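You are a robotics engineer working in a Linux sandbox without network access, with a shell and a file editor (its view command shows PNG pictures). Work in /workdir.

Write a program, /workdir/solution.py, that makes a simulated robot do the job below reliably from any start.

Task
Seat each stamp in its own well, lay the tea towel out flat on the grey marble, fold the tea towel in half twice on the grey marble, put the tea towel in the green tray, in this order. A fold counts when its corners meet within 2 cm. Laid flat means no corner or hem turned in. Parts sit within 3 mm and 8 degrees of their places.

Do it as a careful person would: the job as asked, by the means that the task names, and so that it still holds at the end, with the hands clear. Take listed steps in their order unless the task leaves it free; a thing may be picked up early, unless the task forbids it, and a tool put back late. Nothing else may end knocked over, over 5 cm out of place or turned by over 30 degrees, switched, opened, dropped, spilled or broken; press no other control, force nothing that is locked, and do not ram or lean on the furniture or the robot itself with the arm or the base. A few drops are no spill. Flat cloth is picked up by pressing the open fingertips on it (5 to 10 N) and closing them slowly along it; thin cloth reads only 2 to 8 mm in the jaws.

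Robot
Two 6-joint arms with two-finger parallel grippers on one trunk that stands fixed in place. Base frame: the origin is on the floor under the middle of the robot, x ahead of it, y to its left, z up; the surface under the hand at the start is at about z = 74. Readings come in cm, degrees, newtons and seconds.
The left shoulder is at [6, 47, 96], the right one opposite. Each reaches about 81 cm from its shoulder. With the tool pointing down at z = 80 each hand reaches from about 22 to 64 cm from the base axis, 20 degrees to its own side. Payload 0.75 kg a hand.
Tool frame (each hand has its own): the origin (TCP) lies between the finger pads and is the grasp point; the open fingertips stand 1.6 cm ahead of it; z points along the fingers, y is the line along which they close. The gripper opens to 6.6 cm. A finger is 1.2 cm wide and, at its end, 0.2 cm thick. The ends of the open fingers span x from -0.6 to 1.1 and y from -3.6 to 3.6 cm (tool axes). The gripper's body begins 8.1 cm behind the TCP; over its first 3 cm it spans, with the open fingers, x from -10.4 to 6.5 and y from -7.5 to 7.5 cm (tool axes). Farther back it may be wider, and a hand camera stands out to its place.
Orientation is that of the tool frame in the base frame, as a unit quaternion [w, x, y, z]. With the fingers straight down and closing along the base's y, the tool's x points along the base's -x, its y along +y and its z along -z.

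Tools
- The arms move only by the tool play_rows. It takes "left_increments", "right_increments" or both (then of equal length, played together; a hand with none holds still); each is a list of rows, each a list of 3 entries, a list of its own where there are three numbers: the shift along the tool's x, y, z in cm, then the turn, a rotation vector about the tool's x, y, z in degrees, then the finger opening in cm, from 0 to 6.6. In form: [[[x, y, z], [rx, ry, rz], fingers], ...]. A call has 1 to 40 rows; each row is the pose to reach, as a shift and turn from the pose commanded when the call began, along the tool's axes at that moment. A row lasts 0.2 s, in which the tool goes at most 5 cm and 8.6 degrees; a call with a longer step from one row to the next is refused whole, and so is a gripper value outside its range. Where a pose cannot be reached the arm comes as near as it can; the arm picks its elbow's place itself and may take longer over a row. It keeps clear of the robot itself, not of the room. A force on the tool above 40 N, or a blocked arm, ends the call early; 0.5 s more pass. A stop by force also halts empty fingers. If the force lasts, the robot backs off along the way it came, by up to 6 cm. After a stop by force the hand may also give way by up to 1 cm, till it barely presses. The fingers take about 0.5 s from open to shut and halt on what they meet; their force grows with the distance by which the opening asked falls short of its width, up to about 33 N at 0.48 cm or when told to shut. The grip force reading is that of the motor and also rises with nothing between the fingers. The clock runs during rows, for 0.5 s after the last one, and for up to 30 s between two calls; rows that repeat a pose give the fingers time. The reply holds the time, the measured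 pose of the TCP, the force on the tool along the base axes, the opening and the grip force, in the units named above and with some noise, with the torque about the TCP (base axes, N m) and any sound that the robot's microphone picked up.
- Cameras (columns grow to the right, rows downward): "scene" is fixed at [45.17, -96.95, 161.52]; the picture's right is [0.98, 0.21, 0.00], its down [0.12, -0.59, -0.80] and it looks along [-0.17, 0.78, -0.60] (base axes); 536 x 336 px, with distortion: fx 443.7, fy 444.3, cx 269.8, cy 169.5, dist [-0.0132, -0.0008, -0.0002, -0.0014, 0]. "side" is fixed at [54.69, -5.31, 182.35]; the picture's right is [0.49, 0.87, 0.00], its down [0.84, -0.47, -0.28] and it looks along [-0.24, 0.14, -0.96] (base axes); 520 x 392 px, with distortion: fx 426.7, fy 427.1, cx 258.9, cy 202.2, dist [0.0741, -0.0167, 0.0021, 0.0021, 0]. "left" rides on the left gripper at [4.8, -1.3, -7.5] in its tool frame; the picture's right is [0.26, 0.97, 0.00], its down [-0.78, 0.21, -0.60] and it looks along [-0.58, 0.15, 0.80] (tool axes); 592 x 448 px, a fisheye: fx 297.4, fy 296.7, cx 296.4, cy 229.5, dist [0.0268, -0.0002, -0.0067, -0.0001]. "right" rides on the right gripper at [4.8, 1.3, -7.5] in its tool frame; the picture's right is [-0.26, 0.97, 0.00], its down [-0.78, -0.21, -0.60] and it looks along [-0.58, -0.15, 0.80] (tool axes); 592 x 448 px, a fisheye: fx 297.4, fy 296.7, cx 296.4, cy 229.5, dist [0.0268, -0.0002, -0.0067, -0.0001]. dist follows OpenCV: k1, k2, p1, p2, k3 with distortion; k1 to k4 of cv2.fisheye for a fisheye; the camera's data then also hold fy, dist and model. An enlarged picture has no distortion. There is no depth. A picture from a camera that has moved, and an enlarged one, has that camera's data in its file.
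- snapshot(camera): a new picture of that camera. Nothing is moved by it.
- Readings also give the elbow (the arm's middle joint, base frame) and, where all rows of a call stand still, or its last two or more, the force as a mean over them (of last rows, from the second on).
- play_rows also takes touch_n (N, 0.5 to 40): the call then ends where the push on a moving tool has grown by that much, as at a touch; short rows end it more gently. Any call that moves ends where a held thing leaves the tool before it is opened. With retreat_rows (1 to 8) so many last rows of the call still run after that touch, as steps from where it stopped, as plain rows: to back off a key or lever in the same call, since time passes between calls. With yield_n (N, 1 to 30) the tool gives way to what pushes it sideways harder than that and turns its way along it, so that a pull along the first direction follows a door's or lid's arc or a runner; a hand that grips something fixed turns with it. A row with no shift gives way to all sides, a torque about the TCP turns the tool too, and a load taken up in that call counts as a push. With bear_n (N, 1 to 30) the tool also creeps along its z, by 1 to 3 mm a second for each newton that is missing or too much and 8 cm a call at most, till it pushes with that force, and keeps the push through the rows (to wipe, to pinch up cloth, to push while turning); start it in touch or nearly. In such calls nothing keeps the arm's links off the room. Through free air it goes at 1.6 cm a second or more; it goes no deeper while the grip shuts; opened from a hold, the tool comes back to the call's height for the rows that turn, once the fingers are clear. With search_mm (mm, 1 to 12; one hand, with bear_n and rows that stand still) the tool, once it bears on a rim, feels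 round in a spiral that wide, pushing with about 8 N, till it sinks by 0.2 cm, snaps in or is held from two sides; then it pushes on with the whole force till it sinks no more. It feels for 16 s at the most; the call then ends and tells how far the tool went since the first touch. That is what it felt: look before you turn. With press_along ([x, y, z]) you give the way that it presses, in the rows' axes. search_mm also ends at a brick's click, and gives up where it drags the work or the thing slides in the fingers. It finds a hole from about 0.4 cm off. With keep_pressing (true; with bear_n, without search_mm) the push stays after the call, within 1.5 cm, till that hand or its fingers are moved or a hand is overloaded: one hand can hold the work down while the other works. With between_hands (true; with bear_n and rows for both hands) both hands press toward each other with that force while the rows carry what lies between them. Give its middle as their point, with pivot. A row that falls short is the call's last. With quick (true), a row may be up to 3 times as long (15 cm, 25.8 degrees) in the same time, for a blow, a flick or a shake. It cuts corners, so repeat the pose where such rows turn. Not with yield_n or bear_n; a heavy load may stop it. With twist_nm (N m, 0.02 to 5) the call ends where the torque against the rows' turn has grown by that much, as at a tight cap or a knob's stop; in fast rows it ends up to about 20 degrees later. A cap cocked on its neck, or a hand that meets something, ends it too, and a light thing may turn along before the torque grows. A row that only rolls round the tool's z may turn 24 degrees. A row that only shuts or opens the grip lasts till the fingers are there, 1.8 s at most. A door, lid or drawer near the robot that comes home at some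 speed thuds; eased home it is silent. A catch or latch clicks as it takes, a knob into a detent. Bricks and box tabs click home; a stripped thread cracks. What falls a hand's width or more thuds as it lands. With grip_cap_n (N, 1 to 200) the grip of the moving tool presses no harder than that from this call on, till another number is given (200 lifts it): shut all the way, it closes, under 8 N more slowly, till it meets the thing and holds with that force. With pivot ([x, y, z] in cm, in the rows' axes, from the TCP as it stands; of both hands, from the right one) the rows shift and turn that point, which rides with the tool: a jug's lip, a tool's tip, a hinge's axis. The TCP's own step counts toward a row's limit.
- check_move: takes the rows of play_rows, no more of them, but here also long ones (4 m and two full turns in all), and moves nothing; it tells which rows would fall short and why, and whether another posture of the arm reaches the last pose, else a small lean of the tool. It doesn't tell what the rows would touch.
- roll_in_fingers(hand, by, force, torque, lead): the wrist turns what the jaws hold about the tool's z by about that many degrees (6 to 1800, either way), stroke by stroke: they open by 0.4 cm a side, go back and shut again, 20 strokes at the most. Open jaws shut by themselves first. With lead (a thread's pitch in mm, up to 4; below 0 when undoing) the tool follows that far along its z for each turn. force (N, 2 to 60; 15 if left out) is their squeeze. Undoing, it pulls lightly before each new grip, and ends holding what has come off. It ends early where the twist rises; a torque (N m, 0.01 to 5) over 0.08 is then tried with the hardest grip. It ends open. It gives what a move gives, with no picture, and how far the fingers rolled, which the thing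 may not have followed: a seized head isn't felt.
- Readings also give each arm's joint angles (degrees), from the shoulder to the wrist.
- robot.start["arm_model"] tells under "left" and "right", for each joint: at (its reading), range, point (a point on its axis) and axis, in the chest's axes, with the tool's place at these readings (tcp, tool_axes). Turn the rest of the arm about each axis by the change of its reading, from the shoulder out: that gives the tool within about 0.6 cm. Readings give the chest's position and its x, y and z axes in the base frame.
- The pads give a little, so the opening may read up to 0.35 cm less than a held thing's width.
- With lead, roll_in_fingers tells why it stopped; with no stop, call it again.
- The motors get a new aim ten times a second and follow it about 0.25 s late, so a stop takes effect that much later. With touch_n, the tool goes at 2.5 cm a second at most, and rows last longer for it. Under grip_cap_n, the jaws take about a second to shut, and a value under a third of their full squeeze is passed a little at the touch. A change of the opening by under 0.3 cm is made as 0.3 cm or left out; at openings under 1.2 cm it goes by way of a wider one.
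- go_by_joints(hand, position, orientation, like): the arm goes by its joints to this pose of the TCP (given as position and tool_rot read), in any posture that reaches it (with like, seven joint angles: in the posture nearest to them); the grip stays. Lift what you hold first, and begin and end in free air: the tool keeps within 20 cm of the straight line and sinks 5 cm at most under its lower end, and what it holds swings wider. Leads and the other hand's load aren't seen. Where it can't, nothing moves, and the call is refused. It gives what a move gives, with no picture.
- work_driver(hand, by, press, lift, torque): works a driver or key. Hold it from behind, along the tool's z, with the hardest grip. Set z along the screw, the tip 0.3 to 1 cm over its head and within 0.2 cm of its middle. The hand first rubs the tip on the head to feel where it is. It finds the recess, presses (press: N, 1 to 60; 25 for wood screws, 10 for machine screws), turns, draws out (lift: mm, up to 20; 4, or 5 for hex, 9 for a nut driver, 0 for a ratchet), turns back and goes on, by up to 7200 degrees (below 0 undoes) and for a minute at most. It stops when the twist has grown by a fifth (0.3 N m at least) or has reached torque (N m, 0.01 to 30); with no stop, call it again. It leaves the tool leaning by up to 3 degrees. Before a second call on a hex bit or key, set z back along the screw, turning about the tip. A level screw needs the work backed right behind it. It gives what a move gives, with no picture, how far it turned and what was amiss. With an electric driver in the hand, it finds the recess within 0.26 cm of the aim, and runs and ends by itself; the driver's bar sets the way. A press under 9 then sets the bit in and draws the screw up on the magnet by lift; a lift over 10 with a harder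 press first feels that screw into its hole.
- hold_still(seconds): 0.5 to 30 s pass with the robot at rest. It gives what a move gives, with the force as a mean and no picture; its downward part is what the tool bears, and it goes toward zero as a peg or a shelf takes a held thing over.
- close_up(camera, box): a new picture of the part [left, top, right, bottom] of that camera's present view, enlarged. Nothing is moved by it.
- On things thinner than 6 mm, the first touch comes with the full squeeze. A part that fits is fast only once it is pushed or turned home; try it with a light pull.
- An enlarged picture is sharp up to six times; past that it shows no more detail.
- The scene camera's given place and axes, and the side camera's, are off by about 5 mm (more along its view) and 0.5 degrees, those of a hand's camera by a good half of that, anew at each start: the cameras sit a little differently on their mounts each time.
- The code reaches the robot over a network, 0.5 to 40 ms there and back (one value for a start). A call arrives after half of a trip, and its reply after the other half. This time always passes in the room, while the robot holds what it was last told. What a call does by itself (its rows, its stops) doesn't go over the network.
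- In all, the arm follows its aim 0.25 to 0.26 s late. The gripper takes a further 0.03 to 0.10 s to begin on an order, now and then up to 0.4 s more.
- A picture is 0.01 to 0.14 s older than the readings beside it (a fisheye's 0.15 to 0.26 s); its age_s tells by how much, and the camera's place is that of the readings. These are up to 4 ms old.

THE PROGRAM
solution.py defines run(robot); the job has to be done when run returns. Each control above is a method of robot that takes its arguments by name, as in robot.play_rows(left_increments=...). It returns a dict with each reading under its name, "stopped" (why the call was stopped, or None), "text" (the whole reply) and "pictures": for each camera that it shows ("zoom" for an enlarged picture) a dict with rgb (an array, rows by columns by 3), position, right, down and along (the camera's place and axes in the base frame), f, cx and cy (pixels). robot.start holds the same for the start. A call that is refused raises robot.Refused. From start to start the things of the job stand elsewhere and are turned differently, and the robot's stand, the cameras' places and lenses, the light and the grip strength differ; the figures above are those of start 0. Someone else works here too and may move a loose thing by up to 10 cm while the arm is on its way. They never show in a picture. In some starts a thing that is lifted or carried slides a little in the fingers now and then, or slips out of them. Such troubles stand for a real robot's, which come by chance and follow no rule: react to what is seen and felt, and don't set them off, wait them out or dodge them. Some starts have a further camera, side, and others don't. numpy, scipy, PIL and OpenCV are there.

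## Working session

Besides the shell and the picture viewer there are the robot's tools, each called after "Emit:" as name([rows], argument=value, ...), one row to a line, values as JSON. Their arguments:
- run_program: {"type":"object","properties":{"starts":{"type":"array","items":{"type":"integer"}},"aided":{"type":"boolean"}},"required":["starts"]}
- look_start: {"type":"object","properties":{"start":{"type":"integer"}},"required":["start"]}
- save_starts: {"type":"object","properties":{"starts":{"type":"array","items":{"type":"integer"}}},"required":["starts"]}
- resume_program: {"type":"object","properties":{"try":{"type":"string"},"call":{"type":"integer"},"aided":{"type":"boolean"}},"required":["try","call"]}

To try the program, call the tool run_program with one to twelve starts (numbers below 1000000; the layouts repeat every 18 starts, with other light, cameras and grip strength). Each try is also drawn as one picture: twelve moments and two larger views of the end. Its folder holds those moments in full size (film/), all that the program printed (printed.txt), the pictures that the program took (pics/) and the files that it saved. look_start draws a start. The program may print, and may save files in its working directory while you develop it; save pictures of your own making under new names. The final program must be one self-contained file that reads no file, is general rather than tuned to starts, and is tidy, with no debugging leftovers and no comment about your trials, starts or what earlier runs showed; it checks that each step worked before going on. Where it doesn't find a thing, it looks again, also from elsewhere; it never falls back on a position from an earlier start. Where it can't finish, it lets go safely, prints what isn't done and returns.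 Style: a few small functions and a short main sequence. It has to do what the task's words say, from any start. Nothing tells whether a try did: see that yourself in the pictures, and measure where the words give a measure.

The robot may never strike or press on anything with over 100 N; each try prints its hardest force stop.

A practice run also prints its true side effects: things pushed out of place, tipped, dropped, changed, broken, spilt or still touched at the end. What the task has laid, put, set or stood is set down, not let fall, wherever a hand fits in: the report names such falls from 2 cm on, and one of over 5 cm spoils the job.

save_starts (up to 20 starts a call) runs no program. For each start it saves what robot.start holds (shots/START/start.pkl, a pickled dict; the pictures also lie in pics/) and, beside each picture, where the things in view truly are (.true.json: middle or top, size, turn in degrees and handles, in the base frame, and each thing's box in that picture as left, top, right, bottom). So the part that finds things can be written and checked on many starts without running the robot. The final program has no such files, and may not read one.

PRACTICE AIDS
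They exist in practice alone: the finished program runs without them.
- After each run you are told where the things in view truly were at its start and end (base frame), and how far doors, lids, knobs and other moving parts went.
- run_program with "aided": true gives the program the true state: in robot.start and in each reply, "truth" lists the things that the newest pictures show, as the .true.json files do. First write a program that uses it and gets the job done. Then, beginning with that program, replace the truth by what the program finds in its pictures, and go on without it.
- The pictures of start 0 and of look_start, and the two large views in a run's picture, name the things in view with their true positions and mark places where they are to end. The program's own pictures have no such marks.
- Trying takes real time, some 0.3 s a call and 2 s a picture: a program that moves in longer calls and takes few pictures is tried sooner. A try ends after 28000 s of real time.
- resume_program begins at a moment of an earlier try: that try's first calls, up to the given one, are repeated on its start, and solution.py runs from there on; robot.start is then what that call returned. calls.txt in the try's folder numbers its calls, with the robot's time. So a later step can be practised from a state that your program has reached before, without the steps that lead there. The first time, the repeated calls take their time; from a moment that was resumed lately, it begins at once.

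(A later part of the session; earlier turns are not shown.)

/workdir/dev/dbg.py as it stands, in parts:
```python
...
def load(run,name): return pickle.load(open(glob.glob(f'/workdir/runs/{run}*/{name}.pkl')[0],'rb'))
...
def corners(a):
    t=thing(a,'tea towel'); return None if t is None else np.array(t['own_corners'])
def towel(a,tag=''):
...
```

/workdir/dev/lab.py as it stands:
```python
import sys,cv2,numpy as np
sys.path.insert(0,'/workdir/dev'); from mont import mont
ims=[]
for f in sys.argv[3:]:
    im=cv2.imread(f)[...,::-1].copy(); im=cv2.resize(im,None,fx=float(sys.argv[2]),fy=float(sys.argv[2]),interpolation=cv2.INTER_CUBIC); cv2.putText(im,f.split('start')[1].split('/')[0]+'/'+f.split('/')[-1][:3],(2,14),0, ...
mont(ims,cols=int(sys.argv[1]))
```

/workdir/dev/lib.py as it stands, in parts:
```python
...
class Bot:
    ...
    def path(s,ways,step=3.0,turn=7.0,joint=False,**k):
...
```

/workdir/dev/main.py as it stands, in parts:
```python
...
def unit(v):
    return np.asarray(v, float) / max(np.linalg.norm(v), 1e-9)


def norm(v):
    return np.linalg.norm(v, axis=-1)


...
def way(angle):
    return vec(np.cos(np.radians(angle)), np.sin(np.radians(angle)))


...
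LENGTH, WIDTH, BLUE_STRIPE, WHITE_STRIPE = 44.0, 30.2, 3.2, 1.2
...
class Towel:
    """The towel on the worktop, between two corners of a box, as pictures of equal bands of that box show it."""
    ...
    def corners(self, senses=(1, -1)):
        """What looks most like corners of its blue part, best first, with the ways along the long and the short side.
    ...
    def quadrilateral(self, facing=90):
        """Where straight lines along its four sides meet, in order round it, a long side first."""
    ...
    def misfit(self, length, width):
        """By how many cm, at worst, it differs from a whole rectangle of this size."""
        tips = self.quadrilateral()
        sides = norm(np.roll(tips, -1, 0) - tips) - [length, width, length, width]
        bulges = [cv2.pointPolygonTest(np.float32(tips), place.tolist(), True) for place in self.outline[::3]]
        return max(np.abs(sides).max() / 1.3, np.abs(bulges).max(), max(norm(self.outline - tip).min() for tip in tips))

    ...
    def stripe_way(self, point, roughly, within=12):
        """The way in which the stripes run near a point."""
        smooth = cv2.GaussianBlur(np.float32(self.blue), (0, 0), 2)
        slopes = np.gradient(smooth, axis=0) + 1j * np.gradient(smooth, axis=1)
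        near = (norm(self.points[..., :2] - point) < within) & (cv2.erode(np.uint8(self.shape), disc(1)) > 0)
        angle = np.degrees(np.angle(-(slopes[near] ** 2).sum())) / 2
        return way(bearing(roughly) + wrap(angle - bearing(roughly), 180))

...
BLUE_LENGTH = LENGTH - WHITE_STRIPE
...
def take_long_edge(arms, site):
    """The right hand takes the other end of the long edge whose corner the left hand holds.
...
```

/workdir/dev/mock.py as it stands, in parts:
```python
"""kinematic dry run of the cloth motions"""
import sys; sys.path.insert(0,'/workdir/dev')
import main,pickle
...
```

View /tmp/a.png

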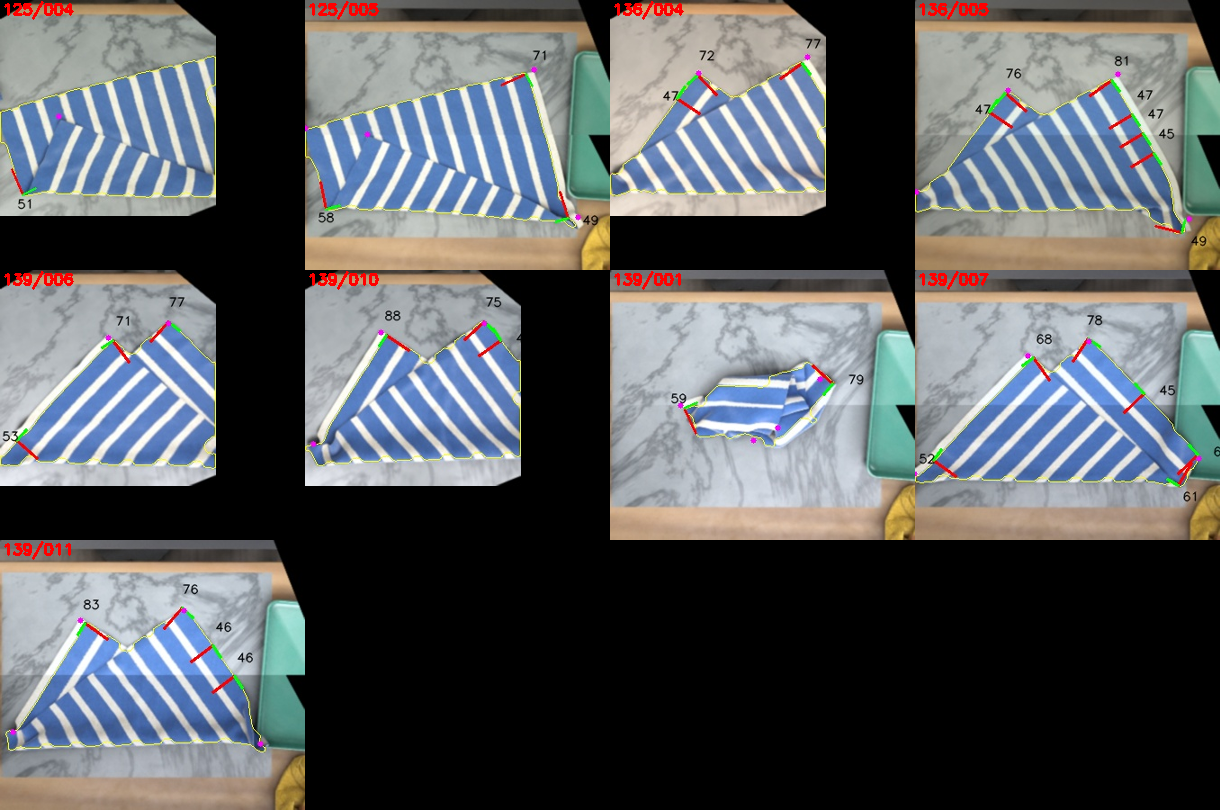

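```bash
cd /workdir && cat > /tmp/q.py <<'E'
import sys,pickle,glob,re,ast; sys.path.insert(0,'/workdir/dev')
from main import *
np.set_printoptions(precision=2,suppress=True,linewidth=200)
for f in sorted(glob.glob('runs/0[78][0-9]_start*/dbg/*take_long_edge.jpg')):
    if f[5:8]<'079': continue
    d=pickle.load(open(f.split('_take')[0]+'.pkl','rb')); T=Towel(d['pic'],d['low'],d['high'],d['height'])
    c=np.array(d['towel']['own_corners']); kept=d['high']-28-42*way(-122)
    k=norm(c[:,:2]-kept).argmin(); want=k^1
    out=[]
    for t in T.corners():
        ch=kept-t.place
        if t.sense<0 and norm(t.place-c[want,:2])<3.5: out.append(f"score {t.score:.2f} chord {norm(ch):.1f} dot {t.along@unit(ch):.2f} top {abs(T.stripe_way(kept-[6,24],t.across,5)@t.across):.2f} at {t.place}")
    print(f[5:].split('_take')[0].replace('/dbg',''),'kept c%d'%k,kept,out)
E
python3 -W ignore /tmp/q.py
```

```text
079_start46/005 kept c0 [53.67 38.27] ['score 0.63 chord 38.4 dot 0.99 top 0.95 at [42.08  1.65]']
079_start48/005 kept c0 [54.17 37.49] ['score 0.67 chord 37.7 dot 0.95 top 0.98 at [38.74  3.04]']
079_start49/007 kept c2 [53.17 37.36] ['score 0.38 chord 32.2 dot 0.45 top 0.81 at [41.41  7.41]']
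079_start49/011 kept c1 [53.17 37.94] ['score 0.82 chord 38.6 dot 0.99 top 0.98 at [30.74  6.49]']
079_start51/007 kept c3 [52.5  37.98] ['score 0.83 chord 46.4 dot 0.94 top 1.00 at [41.58 -7.14]']
079_start91/004 kept c0 [53.   48.83] ['score 0.71 chord 40.6 dot 0.99 top 1.00 at [29.08 16.04]']
079_start92/004 kept c0 [53.83 48.01] ['score 0.84 chord 38.3 dot 0.99 top 0.98 at [34.58 14.89]']
079_start93/005 kept c0 [53.33 38.67] ['score 0.76 chord 39.7 dot 1.00 top 1.00 at [29.08  7.22]']
079_start95/005 kept c0 [53.17 38.24] ['score 0.71 chord 40.7 dot 1.00 top 0.97 at [28.58  5.79]']
079_start97/005 kept c0 [54.17 37.54] ['score 0.75 chord 40.6 dot 1.00 top 0.97 at [29.91  4.93]']
079_start98/005 kept c0 [54.17 27.87] ['score 0.39 chord 39.5 dot 0.97 top 0.96 at [39.41 -8.74]']
079_start98/009 kept c3 [54.17 27.75] ['score 0.82 chord 38.1 dot 0.98 top 0.17 at [35.58 -5.53]']
079_start99/005 kept c0 [53.67 37.57] ['score 0.38 chord 40.3 dot 0.97 top 0.95 at [44.58 -1.71]']
079_start99/010 kept c3 [53.67 37.38] ['score 0.64 chord 38.7 dot 0.99 top 0.99 at [38.41  1.76]']
080_start108/009 kept c3 [53.33 37.69] []
080_start109/004 kept c0 [53.   48.18] ['score 0.78 chord 39.6 dot 1.00 top 1.00 at [28.74 16.9 ]']
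080_start110/005 kept c2 [53.83 48.29] ['score 0.68 chord 32.2 dot 0.97 top 0.99 at [36.24 21.33]']
080_start110/010 kept c1 [53.83 48.13] []
080_start110/015 kept c2 [53.83 48.09] ['score 0.66 chord 33.7 dot 0.99 top 1.00 at [37.74 18.47]']
080_start111/005 kept c0 [53.33 38.88] ['score 0.75 chord 39.5 dot 1.00 top 1.00 at [32.91  5.09]']
080_start112/005 kept c0 [53.83 38.17] []
080_start112/009 kept c3 [53.83 38.19] ['score 0.90 chord 38.4 dot 1.00 top 0.24 at [31.41  7.07]']
080_start112/013 kept c0 [53.83 37.83] ['score 0.88 chord 39.0 dot 1.00 top 0.99 at [29.41  7.38]']
080_start113/005 kept c0 [53.17 38.55] ['score 0.85 chord 39.8 dot 1.00 top 1.00 at [29.91  6.27]']
080_start114/005 kept c0 [53.33 38.21] ['score 0.80 chord 38.8 dot 1.00 top 1.00 at [37.24  2.93]']
080_start115/005 kept c0 [54.17 37.84] []
080_start115/009 kept c3 [54.17 38.26] ['score 0.87 chord 38.2 dot 1.00 top 1.00 at [34.08  5.81]']
080_start116/005 kept c0 [54.   28.16] ['score 0.84 chord 39.5 dot 1.00 top 1.00 at [34.08 -5.96]']
080_start117/005 kept c0 [53.67 37.97] ['score 0.70 chord 40.2 dot 1.00 top 1.00 at [40.08  0.18]']
080_start117/014 kept c3 [53.67 37.5 ] []
080_start117/018 kept c0 [53.67 37.8 ] ['score 0.73 chord 40.3 dot 0.99 top 0.97 at [40.58 -0.32]']
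080_start118/005 kept c0 [53.83 38.01] ['score 0.51 chord 37.8 dot 0.99 top 0.99 at [42.08  2.06]']
080_start119/005 kept c0 [53.33 38.02] ['score 0.73 chord 39.7 dot 1.00 top 1.00 at [29.24  6.4 ]']
082_start112/004 kept c0 [53.67 37.96] []
082_start112/006 kept c0 [53.67 37.98] []
082_start112/010 kept c3 [53.67 37.81] ['score 0.83 chord 36.7 dot 0.99 top 0.03 at [30.24  9.53]']
082_start113/004 kept c0 [53.17 38.75] ['score 0.74 chord 37.3 dot 0.99 top 0.22 at [32.91  7.46]']
082_start113/008 kept c3 [53.17 38.41] ['score 0.88 chord 38.5 dot 0.99 top 0.99 at [33.91  5.12]']
082_start114/004 kept c0 [53.33 38.4 ] ['score 0.65 chord 39.5 dot 0.99 top 1.00 at [38.08  1.95]']
082_start115/004 kept c0 [54.17 37.89] ['score 0.83 chord 40.8 dot 1.00 top 0.96 at [35.74  1.44]']
082_start117/004 kept c0 [53.67 37.76] ['score 0.80 chord 41.1 dot 0.99 top 0.99 at [34.08  1.64]']
082_start119/004 kept c0 [53.33 38.04] ['score 0.75 chord 39.1 dot 0.98 top 0.99 at [32.91  4.75]']
082_start120/004 kept c0 [54.17 37.51] ['score 0.66 chord 39.5 dot 1.00 top 1.00 at [37.74  1.56]']
082_start121/006 kept c2 [53.17 37.56] ['score 0.64 chord 32.6 dot 0.97 top 0.99 at [35.41 10.28]']
082_start121/008 kept c2 [53.17 37.52] ['score 0.65 chord 32.8 dot 0.97 top 0.99 at [34.91 10.23]']
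082_start122/004 kept c0 [53.33 38.34] ['score 0.85 chord 41.4 dot 1.00 top 1.00 at [31.74  3.06]']
082_start122/011 kept c0 [53.33 38.6 ] ['score 0.77 chord 39.5 dot 1.00 top 1.00 at [31.08  5.98]']
082_start123/004 kept c0 [52.67 38.64] ['score 0.82 chord 38.9 dot 0.99 top 0.99 at [33.91  4.53]']
082_start134/004 kept c0 [54.   28.45] ['score 0.77 chord 39.3 dot 0.99 top 1.00 at [34.24 -5.5 ]']
082_start46/004 kept c0 [53.67 38.58] ['score 0.72 chord 36.2 dot 0.94 top 0.19 at [36.74  6.63]']
082_start46/008 kept c3 [53.67 38.31] ['score 0.90 chord 38.3 dot 1.00 top 1.00 at [33.58  5.69]']
083_start124/004 kept c0 [53.   38.21] ['score 0.82 chord 38.5 dot 0.99 top 1.00 at [30.58  6.92]']
083_start125/004 kept c0 [53.83 37.96] []
083_start125/008 kept c3 [53.83 38.24] ['score 0.89 chord 40.2 dot 1.00 top 0.98 at [28.24  7.29]']
083_start129/004 kept c0 [53.33 38.46] ['score 0.75 chord 39.7 dot 1.00 top 0.99 at [29.24  6.85]']
083_start130/004 kept c0 [53.67 37.79] ['score 0.77 chord 40.7 dot 1.00 top 0.99 at [29.24  5.17]']
083_start131/004 kept c0 [53.33 38.45] ['score 0.77 chord 38.9 dot 0.98 top 0.98 at [30.41  6.99]']
083_start132/004 kept c0 [53.33 38.4 ] ['score 0.72 chord 37.9 dot 0.99 top 1.00 at [39.41  3.12]']
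083_start133/004 kept c0 [54.17 38.02] ['score 0.76 chord 40.1 dot 1.00 top 1.00 at [30.91  5.4 ]']
083_start135/004 kept c0 [53.83 37.72] ['score 0.85 chord 38.5 dot 1.00 top 1.00 at [37.58  2.77]']
083_start136/004 kept c0 [53.83 37.96] ['score 0.73 chord 37.4 dot 0.97 top 0.14 at [33.41  6.68]']
083_start136/008 kept c3 [53.83 37.83] ['score 0.91 chord 39.0 dot 1.00 top 0.99 at [29.41  7.38]']
083_start137/004 kept c0 [53.17 38.18] ['score 0.73 chord 39.0 dot 0.98 top 0.98 at [29.91  6.9 ]']
083_start138/004 kept c0 [54.17 37.59] ['score 0.78 chord 39.9 dot 1.00 top 1.00 at [30.08  5.81]']
083_start139/006 kept c2 [53.   38.19] ['score 0.72 chord 34.1 dot 0.96 top 0.98 at [31.74 11.57]']
083_start139/010 kept c1 [53.   38.12] ['score 0.88 chord 39.4 dot 1.00 top 0.23 at [30.74  5.66]']
```

```bash
cd /workdir && cat > /tmp/q2.py <<'E'
import sys,pickle,glob,re,ast; sys.path.insert(0,'/workdir/dev')
from main import *
np.set_printoptions(precision=2,suppress=True,linewidth=200)
def cs(l):
    m=re.search(r'\[\[.*?\]\]',l); return m and np.array(ast.literal_eval(m[0]))
def mx(c): return np.linalg.norm(c[:,None]-c,axis=-1).max()
for r in sorted(glob.glob('runs/0[78][0-9]_start*')):
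    if r[5:8]<'077': continue
    fs=sorted(glob.glob(r+'/dbg/*.jpg')); i=[k for k,f in enumerate(fs) if 'close_view' in f or 'see_folded' in f]
    if not i: continue
    sv=[f for f in fs[:i[0]] if 'survey' in f]
    if not sv: continue
    d=pickle.load(open(sv[-1].split('_survey')[0]+'.pkl','rb')); T=Towel(d['pic'],d['low'],d['high'],d['height'])
    f=np.array(d['towel']['own_corners']); face=np.sign(np.cross(f[1,:2]-f[0,:2],f[2,:2]-f[1,:2]))
    a=(f[0]-f[1]+f[3]-f[2])[:2]; a*=np.sign(a[1]); b=(f[0]-f[3]+f[1]-f[2])[:2]; b*=np.sign(b[0]); tr=np.degrees(np.arcsin(unit(a)@unit(b)))
    A,B,C,D=T.quadrilateral(); a=unit(A-B+D-C); b=unit(A-D+B-C); a*=np.sign(a[1]); b*=np.sign(b[0])
    st=T.stripe_way(T.places.mean(0),[1,0]); st2=T.stripe_way(T.places.mean(0),[1,0],30)
    L=[l for l in open(r+'/log.txt') if '] see_folded' in l and cs(l) is not None]
    half=[l for l in L if mx(cs(l))>20]; pk=[l for l in L if mx(cs(l))<20]
    mis=lambda l:re.search(r'misfit ([\d.]+)',l)[1]
    s=''
    if half:
        c=cs(half[0]); hem=np.sign(f[0,1]-f[1,1]); w=c[0,:2]-c[3,:2]+c[1,:2]-c[2,:2]; rw=abs(w[0])>abs(w[1]); top=[0,3] if hem>0 else [1,2]; bot=[1,2] if hem>0 else [0,3]
        w=unit(w); w*=np.sign(w[0] if rw else w[1]); s=f"s {((c[bot]-c[top])[:,:2]@w).mean():+.2f} half {mis(half[0])} {max(norm(c[0]-c[1]),norm(c[2]-c[3])):.1f}"
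    if pk: s+=f" packet {mis(pk[0])} {mx(cs(pk[0])):.1f}"
    print(r[5:],f"f{face:+.0f} true {tr:+.1f} quad {np.degrees(np.arcsin(a@b)):+.1f} stripe {np.degrees(np.arcsin(a@st)):+.1f} {np.degrees(np.arcsin(a@st2)):+.1f} flat {T.misfit(BLUE_LENGTH,WIDTH):.2f}",s)
E
python3 -W ignore /tmp/q2.py
```

```text
077_start75 f+1 true -1.8 quad -6.7 stripe -1.3 -1.3 flat 8.40 s +0.45 half 1.24 1.0 packet 1.51 2.0
077_start76 f+1 true -0.8 quad -1.8 stripe -1.2 -1.1 flat 1.13 s +0.15 half 1.67 0.5 packet 1.31 2.3
077_start78 f+1 true -2.1 quad -2.2 stripe -1.5 -1.6 flat 0.68 s -0.02 half 2.09 1.0 packet 1.54 2.4
077_start81 f-1 true +0.7 quad -6.7 stripe +1.2 +0.8 flat 9.05 s -1.71 half 2.98 3.1 packet 1.95 4.9
077_start82 f-1 true +0.9 quad +1.1 stripe +1.2 +0.9 flat 0.73 s -2.06 half 2.17 2.5 packet 1.35 4.3
077_start86 f+1 true -1.7 quad -2.3 stripe -1.2 -1.7 flat 6.11 s -0.56 half 1.83 1.6 packet 1.06 2.3
077_start89 f+1 true -1.8 quad -6.7 stripe -1.4 -1.5 flat 7.19 s -0.48 half 1.4 1.4 packet 2.23 4.0
079_start46 f+1 true -0.4 quad -1.1 stripe -2.0 -1.9 flat 0.96 s +0.25 half 1.5 1.0 packet 1.72 3.7
079_start48 f+1 true -1.4 quad -0.8 stripe -2.3 -2.1 flat 0.77 s +1.15 half 1.54 1.7
079_start49 f-1 true +0.1 quad +0.8 stripe +0.0 -0.2 flat 0.69 s -0.70 half 1.43 1.0 packet 1.8 2.1
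079_start51 f-1 true -0.6 quad -0.6 stripe -0.3 -0.7 flat 0.87 s -0.49 half 1.13 1.4 packet 1.26 2.1
079_start91 f+1 true +2.8 quad +0.2 stripe -3.9 -4.8 flat 4.08 s +3.10 half 1.63 6.1 packet 2.24 4.0
079_start92 f+1 true +7.5 quad +1.6 stripe -3.3 -3.6 flat 4.76 s +0.37 half 1.37 1.5 packet 2.43 5.0
079_start93 f+1 true -1.7 quad -6.8 stripe -1.3 -1.6 flat 9.10 s +0.45 half 1.03 1.0 packet 1.27 2.5
079_start95 f+1 true -1.0 quad -1.0 stripe -1.5 -1.7 flat 0.77 s +0.50 half 1.71 0.9
079_start97 f+1 true -0.2 quad -1.2 stripe -1.5 -1.4 flat 1.18 s +0.15 half 1.8 0.8 packet 1.78 3.9
080_start109 f+1 true -0.7 quad +1.3 stripe -1.9 -2.3 flat 4.29 s +0.60 half 1.0 0.9 packet 0.84 2.2
080_start111 f+1 true -1.7 quad -5.7 stripe -1.1 -1.3 flat 7.41 s -0.88 half 1.7 2.6 packet 1.08 3.7
080_start112 f+1 true -4.6 quad -1.3 stripe -1.3 -1.0 flat 0.98 s +1.08 half 1.01 3.5 packet 1.15 3.9
080_start113 f+1 true -4.3 quad -8.5 stripe -2.7 -2.6 flat 8.87 
080_start114 f+1 true -1.4 quad -1.9 stripe -1.9 -1.9 flat 0.63 s +0.45 half 1.12 0.8 packet 2.27 4.3
080_start115 f-1 true +0.4 quad +0.8 stripe +0.4 +0.2 flat 0.96 s -2.06 half 1.37 6.5 packet 1.27 4.6
080_start116 f+1 true -1.3 quad -1.4 stripe -1.4 -1.4 flat 1.19 
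080_start117 f+1 true -0.6 quad -6.9 stripe -1.1 -0.8 flat 8.14 s +0.35 half 1.14 0.7 packet 0.97 1.7
080_start118 f+1 true -2.2 quad -1.5 stripe -1.7 -1.7 flat 0.80 s +0.11 half 1.47 0.9 packet 1.13 1.5
080_start119 f+1 true -0.8 quad -1.0 stripe -1.7 -1.6 flat 1.34 s +0.20 half 1.01 0.5 packet 1.23 3.2
082_start113 f-1 true +2.0 quad +1.7 stripe +0.5 +0.4 flat 0.66 s -1.75 half 2.07 1.9 packet 2.7 5.0
082_start114 f+1 true -1.5 quad -1.8 stripe -1.4 -1.3 flat 1.22 s +0.35 half 1.28 0.4 packet 1.3 2.7
082_start115 f+1 true -1.2 quad -0.7 stripe -1.3 -1.5 flat 1.18 s -0.78 half 1.66 2.0 packet 1.93 4.3
082_start117 f+1 true -0.5 quad -7.4 stripe -1.3 -1.4 flat 8.19 s +0.35 half 1.31 0.7 packet 1.39 2.2
082_start119 f+1 true -1.4 quad -1.6 stripe -1.4 -1.3 flat 0.75 s +0.40 half 0.97 0.9 packet 1.33 3.0
082_start120 f+1 true -0.8 quad -1.0 stripe -1.2 -0.9 flat 0.76 s +0.10 half 1.09 0.6 packet 1.04 1.4
082_start122 f+1 true -0.8 quad -3.2 stripe -0.6 -0.7 flat 7.08 s +0.35 half 1.09 0.6 packet 1.14 1.3
082_start123 f+1 true -1.5 quad -1.8 stripe -1.6 -1.6 flat 0.66 s +0.61 half 1.2 0.9 packet 1.01 2.7
082_start134 f+1 true -1.3 quad -1.6 stripe -2.0 -1.9 flat 1.03 s +0.45 half 1.2 2.5 packet 1.14 3.0
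082_start46 f-1 true +1.8 quad -0.1 stripe +0.2 +0.3 flat 0.66 s -4.13 half 1.03 11.7 packet 0.81 2.2
083_start124 f+1 true -1.7 quad -6.4 stripe -1.6 -1.8 flat 9.54 s +0.29 half 1.31 0.8 packet 1.19 1.4
083_start125 f-1 true -2.1 quad +1.4 stripe +0.3 +0.2 flat 1.01 s -0.89 half 1.67 1.3 packet 2.32 2.6
083_start129 f+1 true -1.6 quad -6.2 stripe -1.1 -1.1 flat 8.43 s -0.00 half 1.69 0.7 packet 1.27 2.6
083_start130 f+1 true -1.3 quad -0.4 stripe -1.5 -1.5 flat 0.65 s +0.65 half 0.99 1.0 packet 1.14 1.8
083_start131 f+1 true -1.5 quad -6.5 stripe -1.1 -1.6 flat 7.95 s +0.40 half 1.53 1.0 packet 1.18 1.6
083_start132 f+1 true -1.2 quad -1.9 stripe -1.4 -1.4 flat 0.64 s +0.35 half 1.31 0.8 packet 1.05 1.7
083_start133 f+1 true -1.1 quad -1.5 stripe -0.9 -0.9 flat 0.63 s +0.15 half 1.08 0.7 packet 1.07 1.4
083_start135 f+1 true -1.0 quad -8.8 stripe -1.7 -1.8 flat 9.99 s -0.10 half 1.16 0.8 packet 1.51 3.2
083_start136 f-1 true +2.7 quad +1.2 stripe +1.0 +0.4 flat 1.14 s -2.25 half 2.04 2.7 packet 2.46 4.8
083_start137 f+1 true -1.4 quad -1.5 stripe -1.3 -1.6 flat 0.69 s +0.19 half 1.04 0.7 packet 1.06 1.7
083_start138 f+1 true -1.2 quad -0.4 stripe -1.4 -1.5 flat 0.70 s +0.25 half 0.86 0.9 packet 1.48 2.5
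```

```bash
cd /workdir && python3 dev/lab.py 4 1.6 runs/083_start139/dbg/00{2,3,4}_*.jpg runs/082_start121/dbg/00{2,3,4}_*.jpg runs/080_start110/dbg/00{2,3}_*.jpg runs/079_start49/dbg/00{2,3,4}_*.jpg; for r in 083_start139 082_start121 080_start110 079_start49; do echo $r; grep -m8 "come_down\|pinch\|lift\|take_corner" runs/$r/log.txt | cut -c1-200; done; for s in 124 125 129 130 131 132 133 135 137 138; do grep -h "^    end\|^   tray" runs/083_start$s/log.txt | cut -c1-90 | tr '\n' ' '; echo; done
```

```text
083_start139
[79s/141] come_down left spot [41.9  4.8] yaw 104 z miss 0.5
[85s/177] pinch left spot [41.9  4.8] miss [0.3 0.3 0.4] lean 1 w 3.4 gap 0.0 roll 0.03 nearest c0 2.7 
[86s/183] lift False [0.0] [[40.7,2.7,74.1],[47.2,16.3,74.1],[35.8,28.5,74.1],[44.8,20.9,77.6]] 0.21 top 78.9
[94s/196] take_corner left None
[105s/218] come_down left spot [36.5 29.3] yaw -52 z miss 0.7
[113s/264] pinch left spot [36.5 29.3] miss [ 0.  -0.1  0.3] lean 1 w 3.4 gap 0.27 roll 0.28 nearest c2 1.1 
[114s/270] lift True [0.27] [[40.8,2.7,74.1],[47.2,16.3,74.1],[36.9,28.0,74.1],[45.1,21.3,77.6]] 0.21 top 78.7
[114s/270] take_corner left (np.float64(0.79), 1, -132)
082_start121
[81s/151] come_down left spot [42.   4.7] yaw 98 z miss 0.4
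[94s/213] pinch left spot [42.   4.7] miss [0.3 0.2 0.3] lean 1 w 3.4 gap 0.12 roll -0.65 nearest c0 2.7 
[95s/220] lift False [0.0] [[41.1,2.6,74.1],[47.1,16.2,74.1],[35.8,28.5,74.1],[44.8,20.9,77.6]] 0.21 top 78.9
[103s/231] take_corner left None
[113s/250] come_down left spot [36.5 29.3] yaw -52 z miss 0.6
[122s/293] pinch left spot [36.5 29.3] miss [-0.  -0.   0.3] lean 1 w 3.4 gap 0.36 roll -0.1 nearest c2 1.1 
[124s/299] lift True [0.28] [[41.1,2.6,74.1],[47.1,16.2,74.1],[36.0,29.2,74.1],[44.9,21.4,77.5]] 0.22 top 78.7
[124s/299] take_corner left (np.float64(0.75), 1, -132)
080_start110
[358s/586] take_corner left None
[369s/609] come_down left spot [33.5 40.1] yaw -46 z miss 0.6
[378s/661] pinch left spot [33.5 40.1] miss [-0.1 -0.   0.1] lean 1 w 3.4 gap 0.37 roll 0.37 nearest c2 0.9 
[379s/669] lift True [0.3] [[39.0,15.1,74.1],[43.9,29.3,74.1],[32.1,38.5,74.1],[32.7,32.0,76.7]] 0.19 top 79.6
[379s/669] take_corner left (np.float64(0.78), 1, -126)
[405s/781] come_down right spot [39.3  9.5] yaw 59 z miss 1.0
[410s/799] pinch right spot [39.3  9.5] miss [0.5 0.4 0.4] lean 22 w 3.4 gap 0.22 roll -0.14 nearest c0 6.5 
[411s/807] lift True [0.22] [[33.6,9.4,76.0],[55.2,24.1,76.7],[52.8,27.5,99.6],[49.4,19.1,74.1]] 0.2 top 106.1
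079_start49
[85s/141] come_down left spot [41.9  4.8] yaw 104 z miss 0.5
[95s/173] pinch left spot [41.9  4.8] miss [0.2 0.2 0.3] lean 1 w 3.4 gap 0.0 roll 0.08 nearest c0 2.7 
[96s/177] lift False [0.0] [[40.7,2.7,74.1],[47.1,16.2,74.1],[35.8,28.5,74.1],[44.8,20.9,77.6]] 0.21 top 78.9
[104s/188] take_corner left None
[115s/211] come_down left spot [36.5 29.3] yaw -52 z miss 0.5
[124s/262] pinch left spot [36.5 29.3] miss [-0.2 -0.   0.3] lean 1 w 3.4 gap 0.32 roll -0.16 nearest c2 0.8 
[126s/269] lift True [0.17] [[40.8,2.7,74.1],[47.1,16.2,74.1],[36.5,28.2,74.1],[44.8,21.4,77.5]] 0.22 top 78.8
[126s/269] take_corner left (np.float64(0.77), 1, -132)
    end [[52.4,39.6,74.5],[51.6,39.1,74.6],[52.3,39.2,75.2],[51.9,39.8,75.3]] 76.4 MAX 1.0    tray  {'centre': [41.1, 46.8, 75.1], 'yaw': -93.0, 'tilt': 0, 'foot_top_z': [74.0, 76.2 
    end [[28.4,40.1,74.5],[29.2,40.1,74.7],[29.1,39.7,77.1],[27.9,40.5,75.0]] 77.1 MAX 2.7    tray  {'centre': [39.2, 48.5, 75.1], 'yaw': -94.0, 'tilt': 0, 'foot_top_z': [74.0, 76.2 
    end [[50.0,42.9,74.7],[49.2,41.4,74.6],[50.9,44.1,74.7],[50.3,44.2,75.2]] 76.8 MAX 3.2    tray  None 
    end [[50.1,42.5,74.8],[49.8,42.5,74.9],[49.8,41.8,74.9],[50.4,43.3,75.3]] 76.9 MAX 1.7    tray  {'centre': [39.6, 49.3, 75.1], 'yaw': -90.0, 'tilt': 0, 'foot_top_z': [74.0, 76.2 
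    end [[50.6,42.3,74.5],[50.7,41.6,74.8],[51.1,41.7,74.9],[50.8,43.1,75.1]] 76.3 MAX 1.5    tray  {'centre': [40.1, 47.7, 75.1], 'yaw': -83.0, 'tilt': 0, 'foot_top_z': [74.0, 76.2 
    end [[49.3,41.2,74.6],[49.0,41.0,74.7],[49.6,41.1,75.3],[49.9,42.4,75.5]] 76.8 MAX 1.8    tray  {'centre': [39.9, 48.6, 75.1], 'yaw': -92.0, 'tilt': 0, 'foot_top_z': [74.0, 76.2 
    end [[51.5,40.4,74.8],[50.9,39.6,74.5],[51.8,40.1,75.1],[51.4,40.7,75.5]] 76.2 MAX 1.6    tray  {'centre': [40.4, 47.6, 75.1], 'yaw': -89.0, 'tilt': 0, 'foot_top_z': [74.0, 76.2 
    end [[50.4,43.6,74.7],[49.6,42.0,74.5],[52.0,43.9,74.5],[51.9,44.5,74.8]] 76.8 MAX 3.4    tray  {'centre': [39.4, 48.3, 75.1], 'yaw': -84.0, 'tilt': 0, 'foot_top_z': [74.0, 76.2 
    end [[51.2,41.9,74.6],[51.1,41.8,74.7],[51.1,41.6,75.0],[51.6,42.9,75.5]] 76.5 MAX 1.5    tray  {'centre': [40.5, 49.0, 75.1], 'yaw': -88.0, 'tilt': 0, 'foot_top_z': [74.0, 76.2 
    end [[50.8,40.2,74.7],[51.0,40.1,74.9],[49.9,39.0,75.1],[50.4,40.4,75.8]] 76.1 MAX 1.6    tray  {'centre': [40.1, 47.8, 75.1], 'yaw': -93.0, 'tilt': 0, 'foot_top_z': [74.0, 76.2 
```

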